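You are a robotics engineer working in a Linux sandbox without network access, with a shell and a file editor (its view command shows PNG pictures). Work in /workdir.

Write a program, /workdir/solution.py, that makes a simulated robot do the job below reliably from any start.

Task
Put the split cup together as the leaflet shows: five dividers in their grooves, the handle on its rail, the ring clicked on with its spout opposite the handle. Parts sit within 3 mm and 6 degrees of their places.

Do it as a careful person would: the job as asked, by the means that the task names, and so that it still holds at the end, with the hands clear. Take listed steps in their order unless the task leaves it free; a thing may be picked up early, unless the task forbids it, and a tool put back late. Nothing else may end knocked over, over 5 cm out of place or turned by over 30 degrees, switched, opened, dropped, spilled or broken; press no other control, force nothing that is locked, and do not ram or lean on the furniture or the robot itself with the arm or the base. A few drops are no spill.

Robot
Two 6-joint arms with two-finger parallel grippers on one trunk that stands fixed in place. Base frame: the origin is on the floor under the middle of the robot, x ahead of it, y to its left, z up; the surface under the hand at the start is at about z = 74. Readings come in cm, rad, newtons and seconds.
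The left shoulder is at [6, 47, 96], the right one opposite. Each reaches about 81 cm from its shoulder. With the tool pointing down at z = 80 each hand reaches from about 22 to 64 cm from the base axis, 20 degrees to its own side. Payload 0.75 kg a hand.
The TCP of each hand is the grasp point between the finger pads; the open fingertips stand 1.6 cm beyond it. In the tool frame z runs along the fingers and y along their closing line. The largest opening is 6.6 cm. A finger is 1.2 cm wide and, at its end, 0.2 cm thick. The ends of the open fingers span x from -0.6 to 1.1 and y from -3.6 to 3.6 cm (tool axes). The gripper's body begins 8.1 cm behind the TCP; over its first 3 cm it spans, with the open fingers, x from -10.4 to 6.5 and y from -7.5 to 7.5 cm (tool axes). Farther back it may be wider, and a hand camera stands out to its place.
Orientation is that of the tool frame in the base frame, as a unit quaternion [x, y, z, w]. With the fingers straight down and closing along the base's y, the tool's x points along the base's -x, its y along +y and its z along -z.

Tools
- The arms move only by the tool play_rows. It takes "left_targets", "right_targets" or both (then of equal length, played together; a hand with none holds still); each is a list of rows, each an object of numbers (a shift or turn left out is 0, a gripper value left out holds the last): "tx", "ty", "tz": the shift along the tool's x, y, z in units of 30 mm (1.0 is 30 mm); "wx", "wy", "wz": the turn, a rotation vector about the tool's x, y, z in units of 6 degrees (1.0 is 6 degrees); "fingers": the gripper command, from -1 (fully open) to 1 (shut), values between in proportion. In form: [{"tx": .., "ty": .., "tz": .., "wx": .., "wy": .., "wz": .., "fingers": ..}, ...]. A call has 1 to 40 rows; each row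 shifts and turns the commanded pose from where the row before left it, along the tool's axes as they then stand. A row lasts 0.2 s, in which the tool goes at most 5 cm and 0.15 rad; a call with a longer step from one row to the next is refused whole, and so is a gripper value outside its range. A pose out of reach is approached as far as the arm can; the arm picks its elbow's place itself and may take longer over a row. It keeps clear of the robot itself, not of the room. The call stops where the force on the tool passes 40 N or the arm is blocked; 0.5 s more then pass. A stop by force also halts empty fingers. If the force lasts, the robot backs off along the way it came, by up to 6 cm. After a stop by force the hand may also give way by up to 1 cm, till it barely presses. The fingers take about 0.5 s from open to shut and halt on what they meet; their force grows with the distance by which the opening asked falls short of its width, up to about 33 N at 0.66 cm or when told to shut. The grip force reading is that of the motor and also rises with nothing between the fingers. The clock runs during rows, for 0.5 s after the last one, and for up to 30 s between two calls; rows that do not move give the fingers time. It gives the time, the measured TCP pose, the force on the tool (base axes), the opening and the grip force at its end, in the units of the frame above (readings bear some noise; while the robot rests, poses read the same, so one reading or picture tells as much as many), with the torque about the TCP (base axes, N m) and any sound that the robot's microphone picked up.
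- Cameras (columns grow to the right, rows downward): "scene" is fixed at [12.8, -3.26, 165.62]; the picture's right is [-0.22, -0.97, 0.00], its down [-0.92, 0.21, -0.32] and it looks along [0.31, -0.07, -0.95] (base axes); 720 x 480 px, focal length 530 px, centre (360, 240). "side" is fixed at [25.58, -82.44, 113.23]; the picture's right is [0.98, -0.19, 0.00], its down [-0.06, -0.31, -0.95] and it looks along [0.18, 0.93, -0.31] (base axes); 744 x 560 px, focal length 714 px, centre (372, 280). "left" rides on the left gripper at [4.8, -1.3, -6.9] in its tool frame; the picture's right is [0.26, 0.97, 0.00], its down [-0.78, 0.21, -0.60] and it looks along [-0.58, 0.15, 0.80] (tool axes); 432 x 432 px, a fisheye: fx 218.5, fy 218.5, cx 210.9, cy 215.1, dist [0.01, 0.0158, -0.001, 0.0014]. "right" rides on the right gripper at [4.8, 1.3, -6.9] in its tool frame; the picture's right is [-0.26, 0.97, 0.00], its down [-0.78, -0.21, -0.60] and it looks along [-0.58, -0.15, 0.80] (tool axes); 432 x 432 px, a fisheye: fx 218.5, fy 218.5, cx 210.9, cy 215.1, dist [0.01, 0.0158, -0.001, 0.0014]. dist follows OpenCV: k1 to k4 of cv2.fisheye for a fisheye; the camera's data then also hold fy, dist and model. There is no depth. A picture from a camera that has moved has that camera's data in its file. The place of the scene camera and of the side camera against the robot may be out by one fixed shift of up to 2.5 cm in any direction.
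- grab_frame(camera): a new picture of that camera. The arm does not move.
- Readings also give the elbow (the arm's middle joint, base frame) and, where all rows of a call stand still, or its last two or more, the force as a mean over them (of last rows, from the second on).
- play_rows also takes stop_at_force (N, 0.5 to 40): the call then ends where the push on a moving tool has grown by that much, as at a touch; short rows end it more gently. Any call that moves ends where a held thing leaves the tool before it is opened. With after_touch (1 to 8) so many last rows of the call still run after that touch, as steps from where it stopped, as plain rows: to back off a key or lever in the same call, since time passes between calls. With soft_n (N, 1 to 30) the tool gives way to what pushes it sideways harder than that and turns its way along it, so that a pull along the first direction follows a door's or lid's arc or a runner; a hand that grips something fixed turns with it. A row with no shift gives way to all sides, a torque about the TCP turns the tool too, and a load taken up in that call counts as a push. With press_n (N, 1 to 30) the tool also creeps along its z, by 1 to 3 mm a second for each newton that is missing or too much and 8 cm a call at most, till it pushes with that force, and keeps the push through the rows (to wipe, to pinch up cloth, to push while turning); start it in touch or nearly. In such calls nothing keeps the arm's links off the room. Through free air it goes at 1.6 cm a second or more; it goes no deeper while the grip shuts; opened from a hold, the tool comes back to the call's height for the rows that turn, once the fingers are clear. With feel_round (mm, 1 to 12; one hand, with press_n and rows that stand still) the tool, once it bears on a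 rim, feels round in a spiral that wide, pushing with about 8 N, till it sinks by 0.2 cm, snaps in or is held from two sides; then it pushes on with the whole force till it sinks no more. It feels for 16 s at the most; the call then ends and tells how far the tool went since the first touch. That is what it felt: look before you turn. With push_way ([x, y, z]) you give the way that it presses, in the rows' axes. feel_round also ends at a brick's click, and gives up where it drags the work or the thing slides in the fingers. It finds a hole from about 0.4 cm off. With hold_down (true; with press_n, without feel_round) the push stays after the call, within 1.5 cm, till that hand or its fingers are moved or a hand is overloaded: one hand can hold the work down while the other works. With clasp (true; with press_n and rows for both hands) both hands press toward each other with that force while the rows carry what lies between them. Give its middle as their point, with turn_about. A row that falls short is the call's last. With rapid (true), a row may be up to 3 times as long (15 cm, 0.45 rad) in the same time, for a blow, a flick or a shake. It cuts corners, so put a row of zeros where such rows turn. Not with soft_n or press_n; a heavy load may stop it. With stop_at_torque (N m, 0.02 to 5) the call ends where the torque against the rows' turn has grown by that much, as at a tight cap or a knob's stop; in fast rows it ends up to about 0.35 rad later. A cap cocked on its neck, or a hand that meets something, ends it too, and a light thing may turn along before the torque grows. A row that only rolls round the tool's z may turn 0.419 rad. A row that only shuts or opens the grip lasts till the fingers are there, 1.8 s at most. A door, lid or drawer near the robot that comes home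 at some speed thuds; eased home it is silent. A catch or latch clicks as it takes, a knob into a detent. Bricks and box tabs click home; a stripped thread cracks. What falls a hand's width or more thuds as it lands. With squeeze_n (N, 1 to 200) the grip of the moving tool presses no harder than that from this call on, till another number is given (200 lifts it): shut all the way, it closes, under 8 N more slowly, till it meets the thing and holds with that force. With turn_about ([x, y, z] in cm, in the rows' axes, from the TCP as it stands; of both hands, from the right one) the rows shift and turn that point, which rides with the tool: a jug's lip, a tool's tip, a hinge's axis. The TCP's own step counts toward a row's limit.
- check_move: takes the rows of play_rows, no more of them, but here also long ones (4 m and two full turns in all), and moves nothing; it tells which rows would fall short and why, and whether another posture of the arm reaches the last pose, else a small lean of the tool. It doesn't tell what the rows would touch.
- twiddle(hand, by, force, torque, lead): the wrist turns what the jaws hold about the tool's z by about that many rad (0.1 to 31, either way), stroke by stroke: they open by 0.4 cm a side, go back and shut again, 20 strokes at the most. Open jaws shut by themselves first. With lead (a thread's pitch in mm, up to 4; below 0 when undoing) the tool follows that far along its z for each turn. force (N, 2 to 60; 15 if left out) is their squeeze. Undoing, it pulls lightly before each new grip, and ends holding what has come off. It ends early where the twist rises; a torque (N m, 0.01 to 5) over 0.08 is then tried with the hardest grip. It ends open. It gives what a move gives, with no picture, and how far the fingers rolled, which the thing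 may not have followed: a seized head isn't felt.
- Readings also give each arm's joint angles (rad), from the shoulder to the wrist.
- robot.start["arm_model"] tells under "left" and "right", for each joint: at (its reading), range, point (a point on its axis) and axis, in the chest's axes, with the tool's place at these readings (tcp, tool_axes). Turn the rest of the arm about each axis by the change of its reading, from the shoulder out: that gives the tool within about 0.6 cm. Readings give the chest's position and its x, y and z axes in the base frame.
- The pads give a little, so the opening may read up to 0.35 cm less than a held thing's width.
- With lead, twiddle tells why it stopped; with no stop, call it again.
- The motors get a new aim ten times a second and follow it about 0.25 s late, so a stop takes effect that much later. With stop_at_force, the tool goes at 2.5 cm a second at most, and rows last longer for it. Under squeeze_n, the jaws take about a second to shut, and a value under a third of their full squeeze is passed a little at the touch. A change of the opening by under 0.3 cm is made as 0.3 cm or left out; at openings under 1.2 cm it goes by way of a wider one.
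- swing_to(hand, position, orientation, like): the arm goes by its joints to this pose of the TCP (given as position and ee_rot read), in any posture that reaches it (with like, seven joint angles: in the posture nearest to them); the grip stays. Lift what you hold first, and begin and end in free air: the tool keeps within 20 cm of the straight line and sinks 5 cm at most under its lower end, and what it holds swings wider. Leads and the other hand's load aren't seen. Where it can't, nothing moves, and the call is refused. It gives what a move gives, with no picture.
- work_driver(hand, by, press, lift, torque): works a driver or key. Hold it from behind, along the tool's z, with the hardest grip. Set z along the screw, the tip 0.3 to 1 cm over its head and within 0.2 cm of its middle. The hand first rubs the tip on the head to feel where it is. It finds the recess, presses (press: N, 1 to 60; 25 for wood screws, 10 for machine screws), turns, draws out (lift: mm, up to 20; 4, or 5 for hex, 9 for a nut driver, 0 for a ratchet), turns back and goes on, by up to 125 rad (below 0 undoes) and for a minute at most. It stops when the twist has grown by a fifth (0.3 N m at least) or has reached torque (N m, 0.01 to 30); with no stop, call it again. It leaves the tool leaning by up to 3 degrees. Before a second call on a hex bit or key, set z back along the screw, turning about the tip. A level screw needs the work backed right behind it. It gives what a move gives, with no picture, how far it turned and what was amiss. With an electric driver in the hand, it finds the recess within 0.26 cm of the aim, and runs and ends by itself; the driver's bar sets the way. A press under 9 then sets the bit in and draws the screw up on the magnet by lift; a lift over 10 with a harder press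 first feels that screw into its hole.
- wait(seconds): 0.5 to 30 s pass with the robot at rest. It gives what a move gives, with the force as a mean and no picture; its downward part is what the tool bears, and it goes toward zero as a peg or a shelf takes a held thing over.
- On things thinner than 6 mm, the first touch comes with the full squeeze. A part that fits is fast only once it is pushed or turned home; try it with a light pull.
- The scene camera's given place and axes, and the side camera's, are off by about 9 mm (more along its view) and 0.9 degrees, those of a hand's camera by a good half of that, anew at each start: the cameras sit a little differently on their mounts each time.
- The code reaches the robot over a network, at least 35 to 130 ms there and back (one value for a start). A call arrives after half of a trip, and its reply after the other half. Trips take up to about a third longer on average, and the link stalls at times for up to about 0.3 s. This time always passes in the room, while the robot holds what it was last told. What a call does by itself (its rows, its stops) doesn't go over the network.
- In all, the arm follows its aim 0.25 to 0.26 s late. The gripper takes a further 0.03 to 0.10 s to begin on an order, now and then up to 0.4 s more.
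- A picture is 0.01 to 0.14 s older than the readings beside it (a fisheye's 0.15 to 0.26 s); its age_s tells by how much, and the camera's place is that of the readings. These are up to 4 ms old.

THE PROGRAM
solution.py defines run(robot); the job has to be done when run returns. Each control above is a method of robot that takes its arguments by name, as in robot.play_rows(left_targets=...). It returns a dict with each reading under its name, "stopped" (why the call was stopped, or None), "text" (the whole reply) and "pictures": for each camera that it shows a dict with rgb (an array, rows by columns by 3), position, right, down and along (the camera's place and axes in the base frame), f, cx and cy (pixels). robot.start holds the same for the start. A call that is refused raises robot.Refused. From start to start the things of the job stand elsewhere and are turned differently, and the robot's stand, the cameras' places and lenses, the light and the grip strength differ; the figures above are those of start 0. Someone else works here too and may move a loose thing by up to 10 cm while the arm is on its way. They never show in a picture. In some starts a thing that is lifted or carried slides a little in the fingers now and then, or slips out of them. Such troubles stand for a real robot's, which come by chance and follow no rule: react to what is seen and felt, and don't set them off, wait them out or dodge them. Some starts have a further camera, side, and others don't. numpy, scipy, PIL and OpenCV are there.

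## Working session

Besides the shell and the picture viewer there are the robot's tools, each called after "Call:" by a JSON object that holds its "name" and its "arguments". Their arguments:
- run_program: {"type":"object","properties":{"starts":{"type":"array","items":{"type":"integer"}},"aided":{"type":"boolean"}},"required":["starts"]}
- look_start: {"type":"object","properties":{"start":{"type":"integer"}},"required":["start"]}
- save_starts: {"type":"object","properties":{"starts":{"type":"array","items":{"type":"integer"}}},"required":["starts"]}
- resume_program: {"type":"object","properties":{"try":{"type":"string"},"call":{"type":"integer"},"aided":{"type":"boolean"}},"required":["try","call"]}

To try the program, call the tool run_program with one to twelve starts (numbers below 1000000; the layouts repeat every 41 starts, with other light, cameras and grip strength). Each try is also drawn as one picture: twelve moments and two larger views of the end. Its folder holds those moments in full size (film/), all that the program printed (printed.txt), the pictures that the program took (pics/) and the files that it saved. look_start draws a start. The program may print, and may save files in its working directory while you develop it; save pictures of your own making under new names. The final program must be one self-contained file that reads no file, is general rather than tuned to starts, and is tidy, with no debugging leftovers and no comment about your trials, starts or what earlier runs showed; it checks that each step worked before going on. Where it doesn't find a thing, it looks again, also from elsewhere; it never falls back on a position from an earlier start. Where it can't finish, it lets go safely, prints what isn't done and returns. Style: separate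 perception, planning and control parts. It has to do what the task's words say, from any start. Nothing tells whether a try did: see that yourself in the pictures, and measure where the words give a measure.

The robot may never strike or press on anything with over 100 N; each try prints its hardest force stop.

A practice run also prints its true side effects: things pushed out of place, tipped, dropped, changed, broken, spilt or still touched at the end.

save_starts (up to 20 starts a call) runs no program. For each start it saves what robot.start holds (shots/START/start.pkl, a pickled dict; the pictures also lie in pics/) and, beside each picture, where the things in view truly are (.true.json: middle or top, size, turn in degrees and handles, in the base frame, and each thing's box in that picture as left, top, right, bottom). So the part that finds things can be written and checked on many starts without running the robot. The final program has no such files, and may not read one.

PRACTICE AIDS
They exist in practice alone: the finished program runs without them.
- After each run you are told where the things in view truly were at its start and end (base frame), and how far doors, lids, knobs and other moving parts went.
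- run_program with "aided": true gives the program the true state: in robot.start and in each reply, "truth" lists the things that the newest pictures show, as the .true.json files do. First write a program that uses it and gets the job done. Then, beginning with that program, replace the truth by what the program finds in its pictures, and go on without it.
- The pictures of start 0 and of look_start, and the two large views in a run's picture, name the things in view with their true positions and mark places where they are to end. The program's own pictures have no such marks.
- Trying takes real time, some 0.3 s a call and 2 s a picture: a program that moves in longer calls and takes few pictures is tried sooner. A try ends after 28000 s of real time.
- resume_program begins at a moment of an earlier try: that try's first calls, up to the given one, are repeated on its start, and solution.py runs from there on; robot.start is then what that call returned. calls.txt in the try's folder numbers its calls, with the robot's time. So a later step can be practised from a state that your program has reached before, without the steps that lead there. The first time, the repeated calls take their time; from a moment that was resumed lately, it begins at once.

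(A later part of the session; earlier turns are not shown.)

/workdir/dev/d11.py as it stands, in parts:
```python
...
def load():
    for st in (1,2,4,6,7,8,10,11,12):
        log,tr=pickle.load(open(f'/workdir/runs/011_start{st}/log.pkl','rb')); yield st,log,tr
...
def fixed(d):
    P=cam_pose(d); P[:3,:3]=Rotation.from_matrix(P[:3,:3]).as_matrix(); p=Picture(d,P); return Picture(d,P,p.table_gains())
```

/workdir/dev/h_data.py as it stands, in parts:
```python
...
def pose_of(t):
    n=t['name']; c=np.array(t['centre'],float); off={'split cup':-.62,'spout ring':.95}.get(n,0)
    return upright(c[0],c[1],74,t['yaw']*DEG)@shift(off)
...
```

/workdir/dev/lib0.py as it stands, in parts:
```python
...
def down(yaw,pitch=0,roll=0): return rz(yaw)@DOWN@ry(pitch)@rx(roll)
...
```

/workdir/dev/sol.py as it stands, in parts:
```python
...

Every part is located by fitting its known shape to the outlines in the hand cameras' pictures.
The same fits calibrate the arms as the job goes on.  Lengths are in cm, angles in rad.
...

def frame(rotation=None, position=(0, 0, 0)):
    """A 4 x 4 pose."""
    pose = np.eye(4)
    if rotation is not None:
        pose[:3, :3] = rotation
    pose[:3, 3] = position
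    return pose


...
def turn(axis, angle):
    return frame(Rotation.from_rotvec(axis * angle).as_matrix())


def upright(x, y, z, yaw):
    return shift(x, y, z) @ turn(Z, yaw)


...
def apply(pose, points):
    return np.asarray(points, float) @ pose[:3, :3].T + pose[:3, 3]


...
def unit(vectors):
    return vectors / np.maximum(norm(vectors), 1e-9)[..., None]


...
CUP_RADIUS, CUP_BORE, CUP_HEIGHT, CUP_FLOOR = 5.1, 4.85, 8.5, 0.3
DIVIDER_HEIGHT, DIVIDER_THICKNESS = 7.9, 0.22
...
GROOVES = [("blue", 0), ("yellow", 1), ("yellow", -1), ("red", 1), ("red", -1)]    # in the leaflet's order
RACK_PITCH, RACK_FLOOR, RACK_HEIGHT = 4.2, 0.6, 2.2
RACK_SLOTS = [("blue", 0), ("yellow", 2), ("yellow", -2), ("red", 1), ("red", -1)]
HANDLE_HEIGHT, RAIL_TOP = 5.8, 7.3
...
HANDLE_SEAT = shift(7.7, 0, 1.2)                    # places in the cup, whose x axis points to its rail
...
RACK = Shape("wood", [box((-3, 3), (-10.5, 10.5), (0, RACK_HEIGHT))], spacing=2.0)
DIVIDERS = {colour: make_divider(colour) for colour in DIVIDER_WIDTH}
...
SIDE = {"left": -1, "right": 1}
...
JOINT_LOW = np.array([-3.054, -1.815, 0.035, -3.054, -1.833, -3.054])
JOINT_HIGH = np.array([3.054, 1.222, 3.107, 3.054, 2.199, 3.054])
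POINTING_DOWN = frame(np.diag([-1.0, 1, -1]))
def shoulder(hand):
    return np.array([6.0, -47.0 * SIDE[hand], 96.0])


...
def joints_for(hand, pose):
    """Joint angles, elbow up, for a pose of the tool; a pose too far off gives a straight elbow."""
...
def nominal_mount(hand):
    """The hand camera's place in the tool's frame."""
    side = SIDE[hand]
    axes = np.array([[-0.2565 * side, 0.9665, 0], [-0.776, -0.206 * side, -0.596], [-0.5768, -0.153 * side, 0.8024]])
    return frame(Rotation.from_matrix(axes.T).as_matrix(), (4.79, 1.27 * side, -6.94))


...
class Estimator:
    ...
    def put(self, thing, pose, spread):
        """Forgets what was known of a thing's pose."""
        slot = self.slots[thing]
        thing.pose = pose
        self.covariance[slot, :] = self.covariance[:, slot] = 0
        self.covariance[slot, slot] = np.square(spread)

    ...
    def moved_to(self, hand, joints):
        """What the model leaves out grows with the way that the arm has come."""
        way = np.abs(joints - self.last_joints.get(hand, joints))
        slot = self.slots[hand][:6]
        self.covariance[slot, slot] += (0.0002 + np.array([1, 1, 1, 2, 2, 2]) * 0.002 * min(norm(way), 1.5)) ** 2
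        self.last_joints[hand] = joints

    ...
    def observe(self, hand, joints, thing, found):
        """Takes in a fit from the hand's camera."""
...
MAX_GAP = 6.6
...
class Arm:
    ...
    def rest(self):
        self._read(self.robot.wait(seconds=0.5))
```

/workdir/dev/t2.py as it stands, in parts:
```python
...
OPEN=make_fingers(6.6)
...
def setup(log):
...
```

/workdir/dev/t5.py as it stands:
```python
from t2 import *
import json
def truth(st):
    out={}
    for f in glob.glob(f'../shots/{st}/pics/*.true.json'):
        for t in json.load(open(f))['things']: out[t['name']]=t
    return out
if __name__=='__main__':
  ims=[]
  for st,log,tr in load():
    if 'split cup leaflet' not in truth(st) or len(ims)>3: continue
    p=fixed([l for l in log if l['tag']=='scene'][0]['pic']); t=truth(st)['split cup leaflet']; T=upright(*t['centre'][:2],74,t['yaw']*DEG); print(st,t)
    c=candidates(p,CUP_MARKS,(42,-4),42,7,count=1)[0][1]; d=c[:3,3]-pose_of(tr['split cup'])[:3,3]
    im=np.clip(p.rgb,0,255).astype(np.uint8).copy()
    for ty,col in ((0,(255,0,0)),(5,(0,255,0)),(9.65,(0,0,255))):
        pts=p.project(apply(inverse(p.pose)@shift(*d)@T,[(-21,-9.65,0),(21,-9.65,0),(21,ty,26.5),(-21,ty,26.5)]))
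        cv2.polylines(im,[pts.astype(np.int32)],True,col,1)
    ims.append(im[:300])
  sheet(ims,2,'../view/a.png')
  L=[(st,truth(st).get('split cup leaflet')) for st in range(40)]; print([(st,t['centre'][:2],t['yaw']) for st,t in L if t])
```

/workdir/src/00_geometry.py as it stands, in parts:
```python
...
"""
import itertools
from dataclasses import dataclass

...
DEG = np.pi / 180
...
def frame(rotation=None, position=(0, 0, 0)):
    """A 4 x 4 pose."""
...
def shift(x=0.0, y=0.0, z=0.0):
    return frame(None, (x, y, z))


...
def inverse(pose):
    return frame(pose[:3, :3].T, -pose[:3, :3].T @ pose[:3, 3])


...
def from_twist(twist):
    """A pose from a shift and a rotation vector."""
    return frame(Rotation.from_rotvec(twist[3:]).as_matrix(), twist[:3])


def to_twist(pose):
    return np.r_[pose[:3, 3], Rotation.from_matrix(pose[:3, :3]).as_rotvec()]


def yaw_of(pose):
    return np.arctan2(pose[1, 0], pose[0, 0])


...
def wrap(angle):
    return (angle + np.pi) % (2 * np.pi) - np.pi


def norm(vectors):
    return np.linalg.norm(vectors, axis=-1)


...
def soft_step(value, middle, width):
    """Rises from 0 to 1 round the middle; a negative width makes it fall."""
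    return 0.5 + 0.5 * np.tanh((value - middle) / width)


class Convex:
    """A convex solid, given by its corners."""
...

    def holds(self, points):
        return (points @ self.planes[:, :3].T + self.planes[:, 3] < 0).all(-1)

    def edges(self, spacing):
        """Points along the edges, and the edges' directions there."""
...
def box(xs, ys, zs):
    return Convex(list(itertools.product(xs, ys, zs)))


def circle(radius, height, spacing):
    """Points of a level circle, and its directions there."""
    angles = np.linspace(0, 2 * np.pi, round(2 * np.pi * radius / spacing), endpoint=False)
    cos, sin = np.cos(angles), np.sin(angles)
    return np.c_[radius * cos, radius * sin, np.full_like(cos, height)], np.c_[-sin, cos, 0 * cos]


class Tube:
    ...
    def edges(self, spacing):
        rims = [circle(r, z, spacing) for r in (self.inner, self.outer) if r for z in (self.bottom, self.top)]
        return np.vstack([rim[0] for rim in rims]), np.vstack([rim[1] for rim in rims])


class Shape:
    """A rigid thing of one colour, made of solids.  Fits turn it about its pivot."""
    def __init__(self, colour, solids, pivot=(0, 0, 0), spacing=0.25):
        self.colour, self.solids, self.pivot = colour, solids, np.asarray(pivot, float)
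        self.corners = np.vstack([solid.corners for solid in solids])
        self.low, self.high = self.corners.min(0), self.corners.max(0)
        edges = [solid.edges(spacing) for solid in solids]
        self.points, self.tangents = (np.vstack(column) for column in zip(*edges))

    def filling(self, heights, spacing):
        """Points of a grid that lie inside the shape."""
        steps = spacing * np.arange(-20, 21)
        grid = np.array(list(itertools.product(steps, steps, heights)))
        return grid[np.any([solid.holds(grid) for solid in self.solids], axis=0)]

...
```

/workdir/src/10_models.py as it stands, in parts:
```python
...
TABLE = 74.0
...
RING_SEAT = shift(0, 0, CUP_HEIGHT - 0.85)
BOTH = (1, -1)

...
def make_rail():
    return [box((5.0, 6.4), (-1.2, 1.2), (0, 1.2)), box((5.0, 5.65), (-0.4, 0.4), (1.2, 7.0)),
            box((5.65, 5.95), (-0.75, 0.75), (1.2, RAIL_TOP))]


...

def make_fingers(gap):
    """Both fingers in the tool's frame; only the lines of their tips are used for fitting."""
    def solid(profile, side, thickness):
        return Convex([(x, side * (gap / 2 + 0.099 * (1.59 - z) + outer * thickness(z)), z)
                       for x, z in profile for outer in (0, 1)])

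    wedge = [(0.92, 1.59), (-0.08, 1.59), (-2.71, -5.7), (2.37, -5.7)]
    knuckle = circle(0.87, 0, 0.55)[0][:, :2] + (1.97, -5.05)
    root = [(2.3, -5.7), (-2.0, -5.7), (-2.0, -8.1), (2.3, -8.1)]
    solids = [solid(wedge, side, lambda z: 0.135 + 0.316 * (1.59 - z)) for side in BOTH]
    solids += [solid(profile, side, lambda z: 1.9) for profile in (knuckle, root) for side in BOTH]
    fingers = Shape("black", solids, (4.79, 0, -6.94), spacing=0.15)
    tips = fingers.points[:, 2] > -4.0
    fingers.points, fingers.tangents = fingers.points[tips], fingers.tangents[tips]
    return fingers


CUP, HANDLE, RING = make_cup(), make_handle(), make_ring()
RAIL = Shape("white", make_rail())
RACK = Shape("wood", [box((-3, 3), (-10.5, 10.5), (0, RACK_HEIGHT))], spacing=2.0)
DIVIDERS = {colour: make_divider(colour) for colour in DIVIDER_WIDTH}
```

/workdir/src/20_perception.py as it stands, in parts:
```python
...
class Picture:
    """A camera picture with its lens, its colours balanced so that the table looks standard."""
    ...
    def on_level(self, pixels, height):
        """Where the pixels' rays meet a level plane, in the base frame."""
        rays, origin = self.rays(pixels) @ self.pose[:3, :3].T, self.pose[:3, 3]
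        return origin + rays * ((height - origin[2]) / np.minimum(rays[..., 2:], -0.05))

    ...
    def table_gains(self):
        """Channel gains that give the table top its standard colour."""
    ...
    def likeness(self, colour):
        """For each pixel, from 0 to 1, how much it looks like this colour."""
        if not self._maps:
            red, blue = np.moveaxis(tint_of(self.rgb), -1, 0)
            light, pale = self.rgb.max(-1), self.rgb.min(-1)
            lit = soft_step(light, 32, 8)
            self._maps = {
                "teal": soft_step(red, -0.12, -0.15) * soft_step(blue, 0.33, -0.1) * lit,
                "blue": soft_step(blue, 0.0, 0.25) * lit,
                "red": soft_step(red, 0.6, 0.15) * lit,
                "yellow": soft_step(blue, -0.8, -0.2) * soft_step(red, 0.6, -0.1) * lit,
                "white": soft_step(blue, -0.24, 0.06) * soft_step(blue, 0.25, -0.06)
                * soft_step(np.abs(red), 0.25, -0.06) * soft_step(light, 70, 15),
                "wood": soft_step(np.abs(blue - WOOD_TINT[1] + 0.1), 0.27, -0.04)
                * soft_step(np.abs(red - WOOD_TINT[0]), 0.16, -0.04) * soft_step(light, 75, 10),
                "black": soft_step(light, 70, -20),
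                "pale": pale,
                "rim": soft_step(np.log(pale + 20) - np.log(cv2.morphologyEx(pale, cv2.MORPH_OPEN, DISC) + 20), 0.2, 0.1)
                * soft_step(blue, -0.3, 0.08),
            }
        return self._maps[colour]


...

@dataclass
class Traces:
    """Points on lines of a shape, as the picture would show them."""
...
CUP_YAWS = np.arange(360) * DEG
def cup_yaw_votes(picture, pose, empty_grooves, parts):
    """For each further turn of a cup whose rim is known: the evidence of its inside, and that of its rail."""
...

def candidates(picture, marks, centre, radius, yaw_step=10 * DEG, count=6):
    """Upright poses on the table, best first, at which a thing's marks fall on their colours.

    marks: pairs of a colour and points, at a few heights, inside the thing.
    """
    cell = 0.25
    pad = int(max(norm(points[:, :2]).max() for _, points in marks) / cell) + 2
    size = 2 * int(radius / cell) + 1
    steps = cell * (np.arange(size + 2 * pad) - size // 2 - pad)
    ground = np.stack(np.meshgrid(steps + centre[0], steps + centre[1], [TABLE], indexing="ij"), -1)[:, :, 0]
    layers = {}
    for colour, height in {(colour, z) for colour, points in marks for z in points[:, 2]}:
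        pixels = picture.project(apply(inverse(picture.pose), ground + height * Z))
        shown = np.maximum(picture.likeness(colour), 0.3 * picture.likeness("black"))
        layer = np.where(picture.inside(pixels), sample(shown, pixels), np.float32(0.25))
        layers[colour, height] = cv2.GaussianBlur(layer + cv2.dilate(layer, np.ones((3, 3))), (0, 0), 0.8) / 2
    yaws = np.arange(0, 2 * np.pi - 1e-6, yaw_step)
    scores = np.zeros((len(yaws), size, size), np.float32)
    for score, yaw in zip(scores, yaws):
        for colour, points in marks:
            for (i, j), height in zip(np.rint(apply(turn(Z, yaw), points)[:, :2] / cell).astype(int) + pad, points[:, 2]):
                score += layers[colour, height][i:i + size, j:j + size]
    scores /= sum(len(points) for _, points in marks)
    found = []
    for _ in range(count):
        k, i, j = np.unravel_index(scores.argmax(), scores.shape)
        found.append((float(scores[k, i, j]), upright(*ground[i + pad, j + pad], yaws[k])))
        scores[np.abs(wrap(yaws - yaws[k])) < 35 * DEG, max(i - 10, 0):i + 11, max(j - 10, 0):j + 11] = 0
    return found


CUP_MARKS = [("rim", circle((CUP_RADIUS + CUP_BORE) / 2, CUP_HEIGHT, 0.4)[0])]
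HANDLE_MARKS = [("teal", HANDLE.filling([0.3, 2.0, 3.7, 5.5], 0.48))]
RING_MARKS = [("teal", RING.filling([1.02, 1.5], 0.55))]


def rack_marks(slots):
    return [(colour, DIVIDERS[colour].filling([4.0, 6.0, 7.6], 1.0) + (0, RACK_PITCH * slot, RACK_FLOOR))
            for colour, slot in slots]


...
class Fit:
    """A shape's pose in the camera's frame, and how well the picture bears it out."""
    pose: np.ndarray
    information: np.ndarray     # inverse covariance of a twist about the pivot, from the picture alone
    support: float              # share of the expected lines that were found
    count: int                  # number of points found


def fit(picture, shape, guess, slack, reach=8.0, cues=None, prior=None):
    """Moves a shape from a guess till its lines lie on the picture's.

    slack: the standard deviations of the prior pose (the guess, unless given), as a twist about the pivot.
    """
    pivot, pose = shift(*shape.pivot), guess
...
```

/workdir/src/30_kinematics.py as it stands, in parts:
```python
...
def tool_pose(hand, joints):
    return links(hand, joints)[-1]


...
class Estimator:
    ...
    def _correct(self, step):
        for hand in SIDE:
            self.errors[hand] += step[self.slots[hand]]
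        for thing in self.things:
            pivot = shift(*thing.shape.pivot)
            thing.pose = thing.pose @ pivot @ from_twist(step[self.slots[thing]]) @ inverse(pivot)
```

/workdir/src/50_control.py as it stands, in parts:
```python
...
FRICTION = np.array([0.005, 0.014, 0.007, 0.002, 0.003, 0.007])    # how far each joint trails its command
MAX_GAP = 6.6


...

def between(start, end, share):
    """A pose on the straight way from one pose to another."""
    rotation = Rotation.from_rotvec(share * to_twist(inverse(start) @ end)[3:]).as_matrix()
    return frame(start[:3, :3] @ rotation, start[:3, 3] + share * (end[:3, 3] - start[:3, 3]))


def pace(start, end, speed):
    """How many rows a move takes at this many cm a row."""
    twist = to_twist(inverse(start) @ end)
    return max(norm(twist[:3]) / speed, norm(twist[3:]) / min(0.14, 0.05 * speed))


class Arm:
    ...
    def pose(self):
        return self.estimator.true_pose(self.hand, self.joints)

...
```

View /workdir/view/a.png

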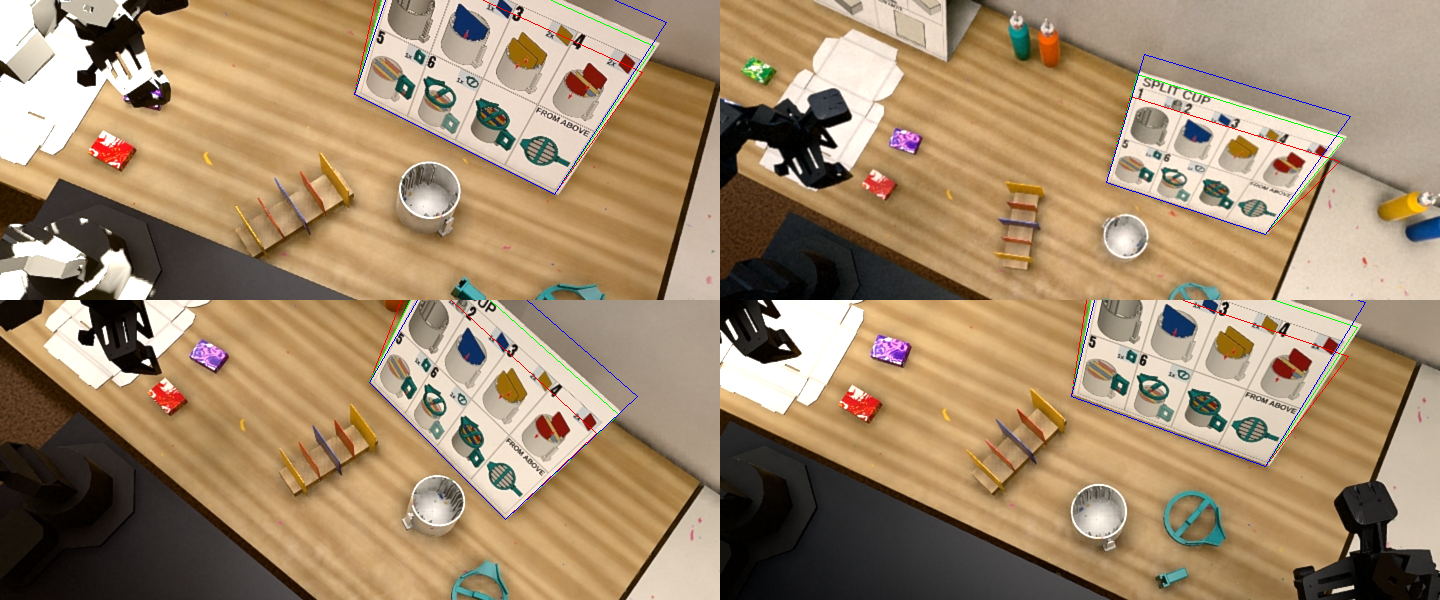

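```bash
cd /workdir; python3 - <<'E'
import re
def sub(f,a,b,n=1):
    s=open(f).read(); assert a in s,(f,a); open(f,'w').write(s.replace(a,b,n))
g='src/00_geometry.py'
sub(g,'''import itertools
from dataclasses''','''import functools
import itertools
from dataclasses''')
sub(g,'''    def holds(self, points):
        return (points @ self.planes[:, :3].T + self.planes[:, 3] < 0).all(-1)
''','''    def distance(self, points):
        """At least how far outside the solid each point lies."""
        return (points @ self.planes[:, :3].T + self.planes[:, 3]).max(-1)

    def holds(self, points):
        return self.distance(points) < 0
''')
sub(g,'''        self.low, self.high = self.corners.min(0), self.corners.max(0)
''','''        self.low, self.high, self.hull = self.corners.min(0), self.corners.max(0), Convex(self.corners)
''')
sub(g,'''def yaw_of(pose):''','''def between(start, end, share):
    """A pose on the straight way from one pose to another."""
    rotation = Rotation.from_rotvec(share * to_twist(inverse(start) @ end)[3:]).as_matrix()
    return frame(start[:3, :3] @ rotation, start[:3, 3] + share * (end[:3, 3] - start[:3, 3]))


def about(point, motion):
    """The same motion, but turning about this point."""
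    return shift(*point) @ motion @ inverse(shift(*point))


def yaw_of(pose):''')
sub('src/50_control.py','''def between(start, end, share):
    """A pose on the straight way from one pose to another."""
    rotation = Rotation.from_rotvec(share * to_twist(inverse(start) @ end)[3:]).as_matrix()
    return frame(start[:3, :3] @ rotation, start[:3, 3] + share * (end[:3, 3] - start[:3, 3]))


''','')
m='src/10_models.py'
sub(m,'def make_fingers(gap):','@functools.lru_cache(maxsize=None)\ndef make_fingers(gap):')
sub(m,'''CUP, HANDLE, RING = make_cup''','''@functools.lru_cache(maxsize=None)
def hand_points(gap):
    """Points all over the fingers, the camera and the gripper's body, in the tool's frame."""
    body = [box((3.2, 6.5), (-2.9, 2.9), (-9, -5.6)), box((-4, 4), (-7.5, 7.5), (-14, -8.1)),
            Convex([(x, y, z) for x, z in ((-10.4, -8.1), (-13, -11), (-13, -16), (6.5, -16), (6.5, -8.1))
                    for y in (-3, 3)])]
    solids = make_fingers(gap).solids[:2] + body
    return np.vstack([solid.edges(2.5)[0] for solid in solids] + [solid.corners for solid in solids])


CUP, HANDLE, RING = make_cup''')
sub(m,'''RAIL = Shape("white", make_rail())
''','''LEAFLET = Shape("white", [Convex([(x, y, z) for x in (-21, 21) for y, z in ((-9.65, 0), (9.65, 0), (4.4, 26.5))])],
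                spacing=2.0)
''')
sub(m,'BOTH = (1, -1)','MAX_GAP = 6.6\nBOTH = (1, -1)')
sub('src/50_control.py','MAX_GAP = 6.6\n','')
p='src/20_perception.py'
sub(p,'def candidates(picture, marks, centre, radius, yaw_step=10 * DEG, count=6):','def candidates(picture, marks, centre, radius, yaws, count=1):')
sub(p,'    yaws = np.arange(0, 2 * np.pi - 1e-6, yaw_step)\n','')
sub(p,'''                "black": soft_step''','''                "black": soft_step''')
sub(p,'''            }
        return self._maps[colour]''','''            }
            self._maps["not teal"] = 1 - self._maps["teal"]
            self._maps["not wood"] = (1 - self._maps["wood"]) * soft_step(light, 70, 15)
        return self._maps[colour]''')
sub(p,'''HANDLE_MARKS = [("teal", HANDLE.filling([0.3, 2.0, 3.7, 5.5], 0.48))]
RING_MARKS = [("teal", RING.filling([1.02, 1.5], 0.55))]
''','''HANDLE_MARKS = [("teal", HANDLE.filling([0.3, 2.0, 3.7, 5.5], 0.48)), ("not teal", circle(4.6, 3.0, 1.0)[0])]
RING_MARKS = [("teal", RING.filling([1.02, 1.5], 0.55))]
LEAFLET_MARKS = [
    ("not wood", np.array([(x, -9.65 + 0.53 * z, z) for z in (0.8, 4, 8, 12) for x in np.linspace(-20.2, 20.2, 12)])),
    ("wood", np.array([(x, -10.6, 0) for x in np.linspace(-20, 20, 24)]
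                      + [(22.2 * side, y, 0) for side in BOTH for y in np.arange(-10, -6, 0.5)]))]
''')
sub(p,'''@dataclass
class Fit:''','''def table_outline(picture):
    """The convex patch of the table that the picture shows."""
    wood = cv2.morphologyEx((picture.likeness("wood") > 0.5).astype(np.uint8), cv2.MORPH_OPEN, np.ones((7, 7)))
    patches = cv2.findContours(wood, cv2.RETR_EXTERNAL, cv2.CHAIN_APPROX_SIMPLE)[0]
    spots = picture.on_level(max(patches, key=cv2.contourArea)[:, 0].astype(float), TABLE)
    return Convex(np.vstack([spots - 100 * Z, spots + 100 * Z]))


@dataclass
class Fit:''')
k='src/30_kinematics.py'
sub(k,'''        for thing in self.things:
            pivot = shift(*thing.shape.pivot)
            thing.pose = thing.pose @ pivot @ from_twist(step[self.slots[thing]]) @ inverse(pivot)
''','''        for thing in self.things:
            if thing.pose is not None:
                thing.pose = thing.pose @ about(thing.shape.pivot, from_twist(step[self.slots[thing]]))
''')
E
cd dev; python3 build.py; cat > t6.py <<'E'
from t5 import *
for st,log,tr in load():
    p=fixed([l for l in log if l['tag']=='scene'][0]['pic']); s=f'{st} '
    c=candidates(p,LEAFLET_MARKS,(68,-4),30,np.arange(-130,-49,2)*DEG,2); t=truth(st).get('split cup leaflet')
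    print(st,[(round(a,2),P[:2,3].round(1).tolist(),round(yaw_of(P)/DEG)) for a,P in c],t and (t['centre'][:2],t['yaw']))
    L=c[0][1]; tab=table_outline(p); print('   table x at y=-20,0,20:',[int(np.arange(60)[tab.holds(np.c_[np.arange(60),np.full(60,y),np.full(60,74)])][0]) for y in (-20,0,20)])
    T=pose_of(tr['cup handle'])
    print('   ',' | '.join(f'{a:.2f} d{norm((P-T)[:2,3]):.1f} y{wrap(yaw_of(P)-yaw_of(T))/DEG:.0f} s{fit(p,HANDLE,inverse(p.pose)@P,[.5,.5,.01,.01,.01,.2],4).support:.2f}' for a,P in candidates(p,HANDLE_MARKS,(42,-4),42,np.arange(0,360,15)*DEG,5)))
    M,G=setup(log)
    for n,sh,mk in (('cup handle',HANDLE,HANDLE_MARKS),('spout ring',RING,RING_MARKS)):
      for l in log:
        if l['tag']!=n: continue
        T=pose_of(tr[n]); h=l['cam']; p=Picture(l['pic'],tool_pose(h,l['q'])@M[h],G[h]); p.blockers=[(OPEN,inverse(M[h]))]
        o=[]
        for a,P in candidates(p,mk,T[:2,3],13,np.arange(0,360,10)*DEG,4):
            f=fit(p,sh,inverse(p.pose)@P,[1,1,1,.06,.06,.2],12); Q=p.pose@f.pose; o.append(f'{a:.2f} d{norm((Q-T)[:2,3]):.0f} y{wrap(yaw_of(Q)-yaw_of(T))/DEG:.0f} s{f.support:.2f} n{f.count}')
        if st in (1,6,8,12): print('      ',n[:5],' | '.join(o))
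E
python3 t6.py
```

```text
1 [(0.94, [79.5, 0.5], -90), (0.87, [79.2, -2.2], -88)] None
   table x at y=-20,0,20: [24, 24, 24]
    0.88 d1.6 y4 s0.94 | 0.83 d20.0 y34 s0.35 | 0.83 d1.6 y169 s0.56 | 0.82 d20.1 y-86 s0.35 | 0.80 d53.8 y-131 s0.51
       cup h 0.94 d1 y-0 s0.89 n162 | 0.90 d1 y-172 s0.37 n76 | 0.76 d1 y142 s0.13 n20 | 0.76 d2 y-24 s0.33 n59
       cup h 0.93 d1 y-1 s0.69 n123 | 0.90 d1 y-169 s0.39 n75 | 0.77 d1 y140 s0.15 n24 | 0.77 d1 y-28 s0.31 n52
       spout 0.91 d1 y2 s0.95 n656 | 0.86 d1 y-178 s0.79 n472 | 0.72 d1 y35 s0.67 n436 | 0.71 d1 y-35 s0.65 n407
       spout 0.92 d1 y2 s0.97 n667 | 0.86 d1 y-179 s0.75 n508 | 0.72 d1 y37 s0.63 n438 | 0.72 d1 y-34 s0.62 n431
2 [(0.99, [77.0, 11.2], -94), (0.89, [76.8, 8.5], -92)] None
   table x at y=-20,0,20: [23, 23, 23]
    0.93 d1.6 y-9 s0.90 | 0.89 d1.7 y171 s0.66 | 0.85 d9.7 y66 s0.41 | 0.85 d9.8 y-174 s0.44 | 0.83 d15.3 y36 s0.38
4 [(0.99, [64.0, 1.5], -96), (0.89, [63.0, -1.2], -96)] ([62.8, 0.9], -97.0)
   table x at y=-20,0,20: [19, 18, 18]
    0.93 d0.6 y4 s0.77 | 0.92 d0.6 y-176 s0.69 | 0.83 d0.9 y139 s0.39 | 0.82 d20.2 y-176 s0.15 | 0.82 d0.6 y-41 s0.38
6 [(0.99, [71.0, -23.0], -84), (0.89, [71.2, -26.5], -82)] ([71.0, -20.9], -83.0)
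   table x at y=-20,0,20: [20, 20, 20]
    0.97 d71.5 y179 s0.22 | 0.97 d71.6 y14 s0.46 | 0.96 d71.5 y-31 s0.54 | 0.95 d73.2 y-76 s0.76 | 0.95 d71.6 y134 s0.57
       cup h 0.94 d1 y-1 s0.96 n214 | 0.91 d1 y-171 s0.41 n79 | 0.82 d1 y169 s0.35 n58 | 0.78 d2 y-23 s0.39 n71
       cup h 0.94 d1 y-2 s0.93 n243 | 0.91 d1 y-170 s0.41 n74 | 0.84 d1 y157 s0.18 n30 | 0.79 d1 y28 s0.26 n54
       spout 0.92 d0 y-1 s0.95 n656 | 0.88 d0 y179 s0.74 n519 | 0.75 d0 y33 s0.66 n450 | 0.74 d0 y-146 s0.56 n399
       spout 0.91 d0 y-1 s0.99 n638 | 0.86 d0 y179 s0.74 n486 | 0.72 d0 y32 s0.66 n427 | 0.72 d0 y-145 s0.53 n349
7 [(0.98, [69.8, 3.0], -98), (0.89, [69.0, 0.0], -96)] ([69.7, 1.1], -99.0)
   table x at y=-20,0,20: [19, 19, 19]
    0.92 d1.2 y-3 s0.93 | 0.89 d1.4 y-168 s0.61 | 0.87 d15.3 y-48 s0.28 | 0.84 d9.8 y102 s0.51 | 0.83 d15.9 y102 s0.37
8 [(0.97, [80.0, -8.5], -88), (0.87, [80.0, -11.5], -86)] None
   table x at y=-20,0,20: [26, 26, 26]
    0.94 d1.6 y13 s0.97 | 0.94 d1.4 y-167 s0.74 | 0.89 d1.6 y148 s0.45 | 0.88 d1.6 y-32 s0.42 | 0.85 d16.4 y-107 s0.22
       cup h 0.95 d0 y-0 s0.98 n182 | 0.95 d0 y-179 s0.68 n100 | 0.90 d0 y148 s0.34 n60 | 0.90 d0 y31 s0.34 n50
       cup h 0.95 d0 y-1 s0.95 n151 | 0.94 d0 y174 s0.67 n174 | 0.91 d0 y-158 s0.44 n65 | 0.89 d1 y-29 s0.40 n63
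       spout 0.93 d0 y-1 s0.95 n638 | 0.88 d0 y179 s0.77 n550 | 0.74 d0 y31 s0.67 n461 | 0.74 d0 y-149 s0.54 n377
       spout 0.92 d0 y-1 s0.98 n672 | 0.88 d0 y179 s0.73 n513 | 0.74 d0 y32 s0.65 n446 | 0.73 d0 y-142 s0.50 n355
10 [(0.98, [66.8, -16.5], -88), (0.88, [66.5, -13.5], -88)] ([64.0, -14.1], -86.0)
   table x at y=-20,0,20: [22, 22, 22]
    0.94 d3.4 y-1 s0.65 | 0.90 d13.3 y179 s0.46 | 0.90 d11.8 y29 s0.44 | 0.89 d3.4 y179 s0.33 | 0.89 d16.9 y-151 s0.31
11 [(0.99, [83.5, -3.2], -100), (0.92, [83.0, -6.0], -96)] None
   table x at y=-20,0,20: [32, 31, 31]
    0.94 d1.0 y-5 s0.76 | 0.90 d0.9 y-170 s0.43 | 0.88 d18.0 y145 s0.19 | 0.82 d19.2 y-80 s0.61 | 0.82 d14.2 y-50 s0.37
12 [(0.99, [67.8, -14.2], -82), (0.9, [68.2, -17.8], -80)] ([68.5, -14.9], -82.0)
   table x at y=-20,0,20: [19, 19, 19]
    0.94 d0.7 y-2 s0.88 | 0.92 d0.6 y-167 s0.47 | 0.87 d16.3 y13 s0.38 | 0.84 d53.0 y-122 s0.39 | 0.84 d52.8 y58 s0.54
       cup h 0.97 d0 y1 s0.97 n186 | 0.92 d0 y-169 s0.45 n88 | 0.83 d1 y159 s0.29 n57 | 0.82 d13 y54 s0.29 n51
       cup h 0.95 d0 y2 s0.66 n114 | 0.92 d1 y-167 s0.40 n83 | 0.82 d1 y159 s0.22 n51 | 0.82 d13 y49 s0.33 n58
       spout 0.92 d1 y3 s0.96 n656 | 0.86 d1 y-177 s0.80 n504 | 0.72 d1 y37 s0.64 n421 | 0.71 d1 y-144 s0.60 n392
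       spout 0.90 d1 y3 s0.97 n686 | 0.85 d1 y-176 s0.77 n524 | 0.71 d1 y37 s0.64 n456 | 0.70 d1 y-141 s0.59 n416
```

```bash
cd /workdir; python3 - <<'E'
def sub(f,a,b,n=1):
    s=open(f).read(); assert a in s,(f,a); open(f,'w').write(s.replace(a,b,n))
p='src/20_perception.py'
sub(p,'def candidates(picture, marks, centre, radius, yaws, count=1):','def candidates(picture, marks, centre, radius, yaws, count=1, allowed=None):')
sub(p,'''    scores /= sum(len(points) for _, points in marks)
''','''    scores /= sum(len(points) for _, points in marks)
    if allowed:
        scores *= allowed(ground[pad:-pad, pad:-pad])
''')
sub(p,'''    marks: pairs of a colour and points, at a few heights, inside the thing.
''','''    marks: pairs of a colour and points, at a few heights, in the thing's frame.
    allowed: tells for points of the table whether the thing may stand there.
''')
E
cat > src/35_scene.py <<'E'
# ======================================================================================
# The scene and its tracking
# ======================================================================================

ALL_YAWS = np.arange(0, 360, 10) * DEG
STANDING = np.array([1.5, 1.5, 0.03, 0.004, 0.004, 0.2])     # doubt about a thing just found on the table
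IN_RACK = np.array([1.0, 1.0, 0.08, 0.035, 0.004, 0.08])


@dataclass(eq=False)
class Thing:
    name: str
    shape: Shape
    marks: list = None
    pose: np.ndarray = None
    seen_close: bool = False    # a hand's camera has found it where it now stands
    seat: np.ndarray = None     # its place in the cup, once it is there
    slot: int = None            # a divider's place in the rack, while it is there
    held: bool = False


class Scene:
    """What is known of the things on the table."""

    def __init__(self):
        self.cup = Thing("cup", CUP, CUP_MARKS)
        self.handle = Thing("handle", HANDLE, HANDLE_MARKS)
        self.ring = Thing("ring", RING, RING_MARKS)
        self.dividers = [Thing(colour + " divider", DIVIDERS[colour], slot=slot) for colour, slot in RACK_SLOTS]
        self.rack = Thing("rack", RACK)
        self.leaflet = Thing("leaflet", LEAFLET, LEAFLET_MARKS)
        self.table = None
        self.filled = {}        # groove: divider
        self.parts = self.dividers + [self.handle, self.ring]

    @property
    def empty_grooves(self):
        return [groove for groove in GROOVES if groove not in self.filled]

    @property
    def fitted(self):
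        return [(part.shape, part.seat) for part in self.parts if part.seat is not None]

    @property
    def racked(self):
        return [(divider.shape.colour, divider.slot) for divider in self.dividers if divider.slot is not None]

    def place_of(self, thing):
        return thing.pose if thing.seat is None else self.cup.pose @ thing.seat

    def standing(self, *without):
        """Shapes and poses of all that isn't in a hand; leaving out the cup leaves out what it holds."""
        things = [thing for thing in [self.cup, self.rack, self.leaflet] + self.parts
                  if thing.pose is not None and not thing.held and thing not in without]
        return [(thing.shape, self.place_of(thing)) for thing in things if thing.seat is None or self.cup in things]

    def is_vacant(self, spots, thing):
        """Which spots lie before the leaflet and under no other thing."""
        vacant = np.ones(spots.shape[:-1], bool)
        for shape, pose in self.standing(thing):
            local = apply(inverse(pose), spots + 0.9 * Z)
            vacant &= local[..., 1] < LEAFLET.low[1] + 3 if shape is LEAFLET else ~shape.hull.holds(local)
        return vacant


def slot_pose(rack_pose, slot):
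    return rack_pose @ shift(0, RACK_PITCH * slot, RACK_FLOOR)


class Eyes:
    """Keeps the scene and the arms' errors up to date from pictures."""

    def __init__(self, robot, scene, estimator):
        self.robot, self.scene, self.estimator = robot, scene, estimator
        self.gains = {}

    def _grab(self, camera):
        return self.robot.grab_frame(camera=camera)["pictures"][camera]

    def overview(self, camera="scene"):
        data = self._grab(camera)
        axes = Rotation.from_matrix(np.array([data["right"], data["down"], data["along"]]).T).as_matrix()
        pose = frame(axes, data["position"])
        return Picture(data, pose, Picture(data, pose).table_gains())

    def camera_pose(self, arm):
        return arm.pose @ self.estimator.mounts[arm.hand]

    def picture(self, arm):
        arm.rest()
        data, pose = self._grab(arm.hand), self.camera_pose(arm)
        self.estimator.moved_to(arm.hand, arm.joints)
        if arm.hand not in self.gains:
            self.gains[arm.hand] = Picture(data, pose).table_gains()
        return Picture(data, pose, self.gains[arm.hand])

    def calibrate(self, arm):
        """Finds the hand camera's place from the open fingers; tells whether they showed clearly."""
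        found = fit(self.picture(arm), make_fingers(MAX_GAP), inverse(nominal_mount(arm.hand)),
                    [0.5, 0.5, 0.5, 0.01, 0.01, 0.01], reach=28)
        note('mount', arm.hand, found)  #D
        if found.support > 0.88:
            self.estimator.mounts[arm.hand] = inverse(found.pose)
        return found.support > 0.88

    def _set_up(self, picture, arm, thing):
        """Tells the picture where it was taken and what may hide the thing in it."""
        picture.pose, tool = self.camera_pose(arm), inverse(self.estimator.mounts[arm.hand])
        picture.blockers = [(shape, inverse(picture.pose) @ pose) for shape, pose in self.scene.standing(thing)]
        picture.blockers.append((make_fingers(round(min(arm.gap, MAX_GAP), 1)), tool))
        if arm.load and arm.load is not thing:
            picture.blockers.append((arm.load.shape, tool @ arm.grip))

    def _fit(self, picture, thing, guess, slack, reach, prior=None):
        cues = None
        if thing is self.scene.cup:
            cues = functools.partial(cup_cues, empty_grooves=self.scene.empty_grooves, parts=self.scene.fitted)
        return fit(picture, thing.shape, guess, slack, reach, cues, prior)

    # ---- from the fixed cameras ----

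    def spot_furniture(self, picture):
        self.scene.table = table_outline(picture)
        score, pose = candidates(picture, LEAFLET_MARKS, (70, -4), 30, np.arange(-130, -49, 2) * DEG)[0]
        self.scene.leaflet.pose = pose if score > 0.75 else None

    def spot(self, picture, thing):
        """Looks for a thing all over the table; tells whether it is there."""
        if thing is self.scene.rack:
            return self._find_rack(picture, (42, 10), 32, np.arange(-180, 0, 4) * DEG)
        best = self._search(picture, thing, (42, -6), 40, [0.5, 0.5, 0.3, 0.01, 0.01, 0.2], 4)
        note('spot', thing.name, best)  #D
        if best.support < 0.5:
            return False
        self._settle_on(thing, picture.pose @ best.pose)
        thing.seen_close = False
        return True

    # ---- searching ----

    def _settle_on(self, thing, pose):
        self.estimator.put(thing, upright(*pose[:2, 3], TABLE, yaw_of(pose)), STANDING)

    def _find_rack(self, picture, centre, radius, yaws):
        score, pose = candidates(picture, rack_marks(self.scene.racked), centre, radius, yaws)[0]
        note('rack', round(score, 2), pose)  #D
        if score > 0.45:
            self.scene.rack.pose = pose
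            for divider in self.scene.dividers:
                if divider.slot is not None:
                    self.estimator.put(divider, slot_pose(pose, divider.slot), IN_RACK)
        return score > 0.45

    def _search(self, picture, thing, centre, radius, slack, reach):
        """The best fit of a thing that stands on the table somewhere round a spot."""
        allowed = functools.partial(self.scene.is_vacant, thing=thing)
        if thing is not self.scene.cup:
            guesses = candidates(picture, thing.marks, centre, radius, ALL_YAWS, 5, allowed)
            return max((self._fit(picture, thing, inverse(picture.pose) @ pose, slack, reach) for _, pose in guesses),
                       key=Fit.merit)
        yaws = np.array([0.0 if thing.pose is None else yaw_of(thing.pose)])
        rim = max((fit(picture, CUP, inverse(picture.pose) @ pose, slack[:5] + [0.001], reach, rim_cues)
                   for _, pose in candidates(picture, thing.marks, centre, radius, yaws, 3, allowed)), key=Fit.merit)
        if rim.support > 0.5:
            inside, rail = cup_yaw_votes(picture, rim.pose, self.scene.empty_grooves, self.scene.fitted)
            votes = 0.1 * inside + rail if thing.pose is None else inside + rail - (wrap(CUP_YAWS) / (40 * DEG)) ** 2
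            rim.pose = rim.pose @ turn(Z, CUP_YAWS[votes.argmax()])
        return rim

    # ---- from a hand's camera ----

    def locate(self, arm, picture, thing):
        """Measures a thing that stands on the table or in the rack; tells whether the picture shows it."""
        self._set_up(picture, arm, thing)
        found = self._track(arm, picture, thing) if thing.seen_close else None
        if found is None or found.support < 0.8:
            found = self._rediscover(arm, picture, thing, found)
        note('locate', thing.name, found, picture=picture, thing=thing, eyes=self)  #D
        if not found.is_sound():
            return False
        self.estimator.observe(arm.hand, arm.joints, thing, found)
        thing.seen_close = True
        return True

    def _track(self, arm, picture, thing):
        expected = inverse(picture.pose) @ thing.pose
        doubt = self.estimator.doubt(arm.hand, arm.joints, thing) + [0.08, 0.08, 0.05, 0.005, 0.005, 0.01]
        pixels = picture.focal[0] * norm(doubt[:2]) / norm(apply(expected, thing.shape.pivot))
        return self._fit(picture, thing, expected, doubt, float(np.clip(2.5 * pixels, 6, 14)))

    def _rediscover(self, arm, picture, thing, tracked):
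        """Searches round a thing's last place; keeps the tracked fit unless the search finds a better one."""
        slack = [1, 1, 1, 0.06, 0.06, 0.15]
        if thing.slot is None:
            found = self._search(picture, thing, thing.pose[:2, 3], 13, slack, 12)
        else:
            rack = self.scene.rack.pose
            yaws = yaw_of(rack) + np.arange(-42, 43, 3) * DEG
            score, rack = candidates(picture, rack_marks(self.scene.racked), rack[:2, 3], 13, yaws)[0]
            if tracked is None or not tracked.is_sound():
                self._find_rack(picture, rack[:2, 3], 1, np.array([yaw_of(rack)]))
                self._set_up(picture, arm, thing)
            found = self._fit(picture, thing, inverse(picture.pose) @ slot_pose(rack, thing.slot), slack, 12)
        if tracked is not None and tracked.is_sound():
            same = norm(apply(found.pose, thing.shape.pivot) - apply(tracked.pose, thing.shape.pivot)) < 0.4
            if found.merit() < tracked.merit() + 0.05 or (same and thing is self.scene.cup):
                return tracked
        if found.is_sound() and thing.slot is None:
            self._settle_on(thing, picture.pose @ found.pose)
        return found

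    def cup_votes(self, arm, picture):
        """The evidence of the cup's inside and of its rail for each further turn of the cup."""
        self._set_up(picture, arm, self.scene.cup)
        pose = inverse(picture.pose) @ self.scene.cup.pose
        return cup_yaw_votes(picture, pose, self.scene.empty_grooves, self.scene.fitted)

    def measure_grip(self, arm, picture):
        """Measures how the held thing sits in the fingers; tells whether the picture shows it."""
        thing, mount = arm.load, self.estimator.mounts[arm.hand]
        self._set_up(picture, arm, thing)
        across = np.abs(arm.grip[1, :3])
        slack = np.r_[0.5 - 0.4 * across, 0.03 + 0.12 * across]
        found = self._fit(picture, thing, inverse(mount) @ arm.grip, slack, 10)
        if found.support < 0.8:
            slides = [about((0, 0, 0.8), turn(Y, angle * DEG) @ shift(z=drop))
                      for angle in (-24, -12, 0, 12, 24) for drop in (0, 0.7)]
            others = [self._fit(picture, thing, inverse(mount) @ slide @ arm.grip, slack, 12) for slide in slides]
            best = max(others, key=Fit.merit)
            found = best if best.merit() > found.merit() + 0.05 else found
        note('grip', thing.name, found, mount @ found.pose, picture=picture, thing=thing, eyes=self)  #D
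        if found.is_sound():
            arm.grip = mount @ found.pose
        return found.is_sound()


E
cat > src/40_planning.py <<'E'
# ======================================================================================
# Planning
# ======================================================================================

SAFE_HEIGHT = TABLE + 10.5      # above all the parts


def tool_at(position, heading, pitch=0.0):
    """The tool pointing down, its camera behind it; a negative pitch tips the fingers forward."""
    return upright(*position, heading) @ POINTING_DOWN @ turn(Y, pitch)


def parking(hand):
    return tool_at((30, -58 * SIDE[hand], 106), 0, -10 * DEG)


def within_reach(joints):
    return bool(joints[2] > 0.5 and joints[4] > 0.25
                and (joints > JOINT_LOW + 0.15).all() and (joints < JOINT_HIGH - 0.15).all())


def reaches(hand, *poses):
    return all(within_reach(joints_for(hand, pose)) for pose in poses)


def clearance(points, obstacles):
    """The least distance of the points from the obstacles."""
    return min([shape.hull.distance(apply(inverse(pose), points)).min() for shape, pose in obstacles] + [99.0])


def swept_points(gap, load=None, grip=None):
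    """Points on the hand and on what it holds, in the tool's frame."""
    points = hand_points(round(min(gap, MAX_GAP), 1))
    return points if load is None else np.vstack([points, apply(grip, load.shape.points[::4]), apply(grip, load.shape.corners)])


def sweeps(start, end):
    """The straight ways between two tool poses, turning either way round the vertical."""
    short = wrap(np.arctan2(end[1, 1], end[0, 1]) - np.arctan2(start[1, 1], start[0, 1]))
    untwisted = about(end[:3, 3], turn(Z, -short)) @ end
    for swing in (short, short - 2 * np.pi * np.sign(short)):
        count = int(max(norm((end - start)[:3, 3]) / 2, abs(swing) / 0.1, norm(to_twist(inverse(start) @ untwisted)[3:]) / 0.1)) + 1
        poses = [between(start, untwisted, share) for share in np.linspace(0, 1, count + 1)]
        yield [about(pose[:3, 3], turn(Z, swing * step / count)) @ pose for step, pose in enumerate(poses)]


def leg(hand, start, end):
    """Poses on a straight way that the joints can follow, or None."""
    for poses in sweeps(start, end):
        joints = np.array([joints_for(hand, pose) for pose in poses])
        if np.abs(np.diff(joints, axis=0)).max() < 0.6 and joints[:, 2].min() > 0.3 and np.abs(joints[:, 5]).max() < 3.0:
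            return poses
    return None


def route(hand, start, goal, points, obstacles, floors=(SAFE_HEIGHT,)):
    """Tool poses from start to goal that keep the points clear: up to one of the floors, across, and down."""
    def lifted(pose, floor, back):
        pose = shift(z=max(0, floor - apply(pose, points)[:, 2].min())) @ pose
        toward = unit((shoulder(hand) - pose[:3, 3]) * [1, 1, 0])
        for retreat in range(back, 30, 2):
            if joints_for(hand, shift(*retreat * toward) @ pose)[2] > 0.45:
                break
        return shift(*retreat * toward) @ pose

    def room(poses):
        return min(clearance(apply(pose, points), obstacles) for pose in poses)

    options = [[start, goal]] if norm((goal - start)[:2, 3]) < 3 else []
    for floor, back in [(floor, 0) for floor in floors] + [(floors[-1] + 3, 8), (floors[-1] + 8, 16)]:
        options.append([start, lifted(start, floor, back), lifted(goal, floor, back), goal])
    needed, best = min(1.5, room([start, goal]) - 0.3), (-np.inf, None)
    for corners in options:
        legs = [leg(hand, a, b) for a, b in zip(corners, corners[1:])]
        if all(legs):
            poses = [start] + [pose for poses in legs for pose in poses[1:]]
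            best = max(best, (room(poses), poses), key=lambda option: option[0])
            if best[0] >= needed:
                break
    return best[1] if best[0] >= min(needed, 0.3) else None


@dataclass
class Grasp:
    pose: np.ndarray        # of the tool, in the thing's frame
    opening: float
    width: float            # of the thing between the fingers
    cost: float = 0.0
    hand: str = None


def grasps_of(shape, for_fitting):
    """The ways to take a thing.  To be fitted into the cup, it must be held so that the camera can guide it."""
    def both_ways(position, heading, pitches, opening, width, flip_cost=0.0):
        return [Grasp(tool_at(position, heading + flip * np.pi, pitch * DEG), opening, width,
                      abs(pitch - pitches[0]) / 20 + flip * flip_cost) for flip in (0, 1) for pitch in pitches]

    if shape is CUP:
        wall = (CUP_RADIUS + CUP_BORE) / 2
        return [grasp for side in BOTH for grasp in both_ways((0, side * wall, CUP_HEIGHT - 0.1), 0, (0, -15, -30, -40), 2.6, 0.25)]
    if shape is HANDLE:
        pitches = (0, -10, 10) if for_fitting else (0, -15, -30, 15, -45, 30)
        grasps = both_ways((0.55, 0, HANDLE_HEIGHT - 0.3), 0, pitches, 4.2, 1.72, 0.8)
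        return grasps if for_fitting else grasps + both_ways((0, 0, HANDLE_HEIGHT - 0.3), np.pi / 2, (0, -15, -30, -45), MAX_GAP, 5.0)
    if shape is RING:
        grasps = both_ways((0, 0, 2.9), np.pi / 2, (0, -10, 10) if for_fitting else (0, -15, -30, -45), 3.4, 1.08)
        return grasps if for_fitting else grasps + both_ways((0, 0, 2.9), 0, (0, -15, -30, -45), 5.2, 3.06)
    return both_ways((0, 0, DIVIDER_HEIGHT - 0.1), 0, (-22, -30, -38), 3.0, DIVIDER_THICKNESS)


def strain(hand, pose):
    """How awkward a pose is for the arm."""
    joints = joints_for(hand, pose)
    return (max(0, 1.1 - joints[2]) / 0.6) ** 2 + (joints[5] / 2.5) ** 2 + (joints[3] / 1.2) ** 2


def best_grasp(scene, thing, start, end, for_fitting, lifts):
    """The easiest way to take a thing at one pose and leave it at another, or None.

    lifts: how far the hand must be able to rise at either end.
    """
    obstacles = scene.standing(thing)
    at_end = scene.standing(thing, scene.cup) if for_fitting else obstacles
    if thing.slot is not None:
        obstacles = scene.standing(thing, scene.rack, *scene.dividers)
    options = []
    for hand, grasp in itertools.product(SIDE, grasps_of(thing.shape, for_fitting)):
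        take, leave = start @ grasp.pose, end @ grasp.pose
        if reaches(hand, take, leave, shift(z=lifts[0]) @ take, shift(z=lifts[1]) @ leave):
            points = swept_points(grasp.opening)
            room = min(clearance(apply(take, points), obstacles), clearance(apply(leave, points), at_end))
            if room > 0.5 and apply(take, points)[:, 2].min() > TABLE + 0.6:
                cost = grasp.cost + strain(hand, take) + strain(hand, leave) + max(0, 2.5 - room)
                options.append(Grasp(grasp.pose, grasp.opening, grasp.width, cost, hand))
    return min(options, key=lambda grasp: grasp.cost, default=None)


def free_spots(scene, thing, radius):
    """Spots on the table with this much room round them."""
    spots = np.array(list(itertools.product(range(20, 60, 2), range(-36, 32, 2), [TABLE])), float)
    free = scene.table.distance(spots) < -radius
    for shape, pose in scene.standing(thing):
        free &= shape.hull.distance(apply(inverse(pose), spots + 1.0 * Z)) > radius
    return spots[free]


def can_fit(cup_pose, shape, seat):
    """The arms that could fit a part into a cup standing there."""
    return {hand for hand in SIDE for grasp in grasps_of(shape, True) if grasp.cost < 0.1
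            and reaches(hand, cup_pose @ seat @ grasp.pose, shift(z=10 if shape is not RING else 4) @ cup_pose @ seat @ grasp.pose)}


def bearing(hand, spot):
    offset = spot[:2] - shoulder(hand)[:2]
    return np.arctan2(offset[1], offset[0])


def cup_stand_cost(pose):
    """The cup stands best between the arms, its grooves pointing at the left shoulder."""
    spot = pose[:3, 3]
    far = max(norm((spot - shoulder("left"))[:2]) - 2, norm((spot - shoulder("right"))[:2]))
    askew = wrap(yaw_of(pose) - bearing("left", spot))
    return far + 3 * (wrap(2 * askew) / 2 / (30 * DEG)) ** 2 + 2 * (abs(askew) > np.pi / 2)


def plan_cup_move(scene):
    """Where to stand the cup and how to take it there; None if there is no better place."""
    cup, others = scene.cup, scene.standing(scene.cup)
    poses = [upright(*spot, bearing("left", spot) + angle * DEG)
             for spot in free_spots(scene, cup, CUP_RADIUS + 3.5) for angle in (0, -20, 20, 180, 160, 200)]
    for pose in sorted(poses, key=cup_stand_cost)[:300]:
        handle = apply(pose @ HANDLE_SEAT, HANDLE.corners)
        if clearance(handle, others) > 2.5 and can_fit(pose, HANDLE, HANDLE_SEAT):
            grasp = best_grasp(scene, cup, cup.pose, pose, False, (7, 7))
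            if grasp:
                return pose, grasp
    return None


def plan_part_move(scene, part, seat):
    """Where to set down a part so that it can be fitted from there, and how to take it there; or None."""
    end = scene.cup.pose @ seat
    radius = norm(part.shape.corners[:, :2]).max() + 2.5

    def cost(pose):
        return min(norm((pose[:3, 3] - shoulder(hand))[:2]) for hand in SIDE) \
            + 0.3 * norm((pose - part.pose)[:2, 3]) + abs(wrap(yaw_of(pose) - yaw_of(part.pose)))

    poses = [upright(*spot, yaw_of(part.pose) + angle * DEG)
             for spot in free_spots(scene, part, radius)[::2] for angle in (0, -45, 45, -90, 90)]
    for pose in sorted(poses, key=cost)[:400]:
        grasp = best_grasp(scene, part, part.pose, pose, False, (6, 6))
        if grasp and best_grasp(scene, part, pose, end, True, (10, 9)):
            return pose, grasp
    return None


def viewpoint(hand, mount, target, heading, back, height, obstacles):
    """A tool pose from which the camera sees a spot from this far back and this high; or None."""
    for pitch in (0, -10, -20, -30, -40):
        tool = tool_at((0, 0, 0), heading, pitch * DEG)
        camera = apply(upright(*target[:2], TABLE + height, heading), (-back, 0, 0))
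        pose = shift(*camera - apply(tool, mount[:3, 3])) @ tool
        in_view = np.arctan2(back - 5, height - CUP_HEIGHT) > (-pitch - 20) * DEG
        if in_view and reaches(hand, pose) and clearance(apply(pose, swept_points(MAX_GAP)), obstacles) > 2:
            return pose
    return None


E
python3 - <<'E'
def sub(f,a,b,n=1):
    s=open(f).read(); assert a in s,(f,a); open(f,'w').write(s.replace(a,b,n))
sub('/workdir/src/20_perception.py','''    count: int                  # number of points found
''','''    count: int                  # number of points found

    def merit(self):
        return self.support * self.count / (self.count + 10)

    def is_sound(self):
        return self.support > 0.55 and self.count >= 25
''')
E
```

```text
(no output)
```

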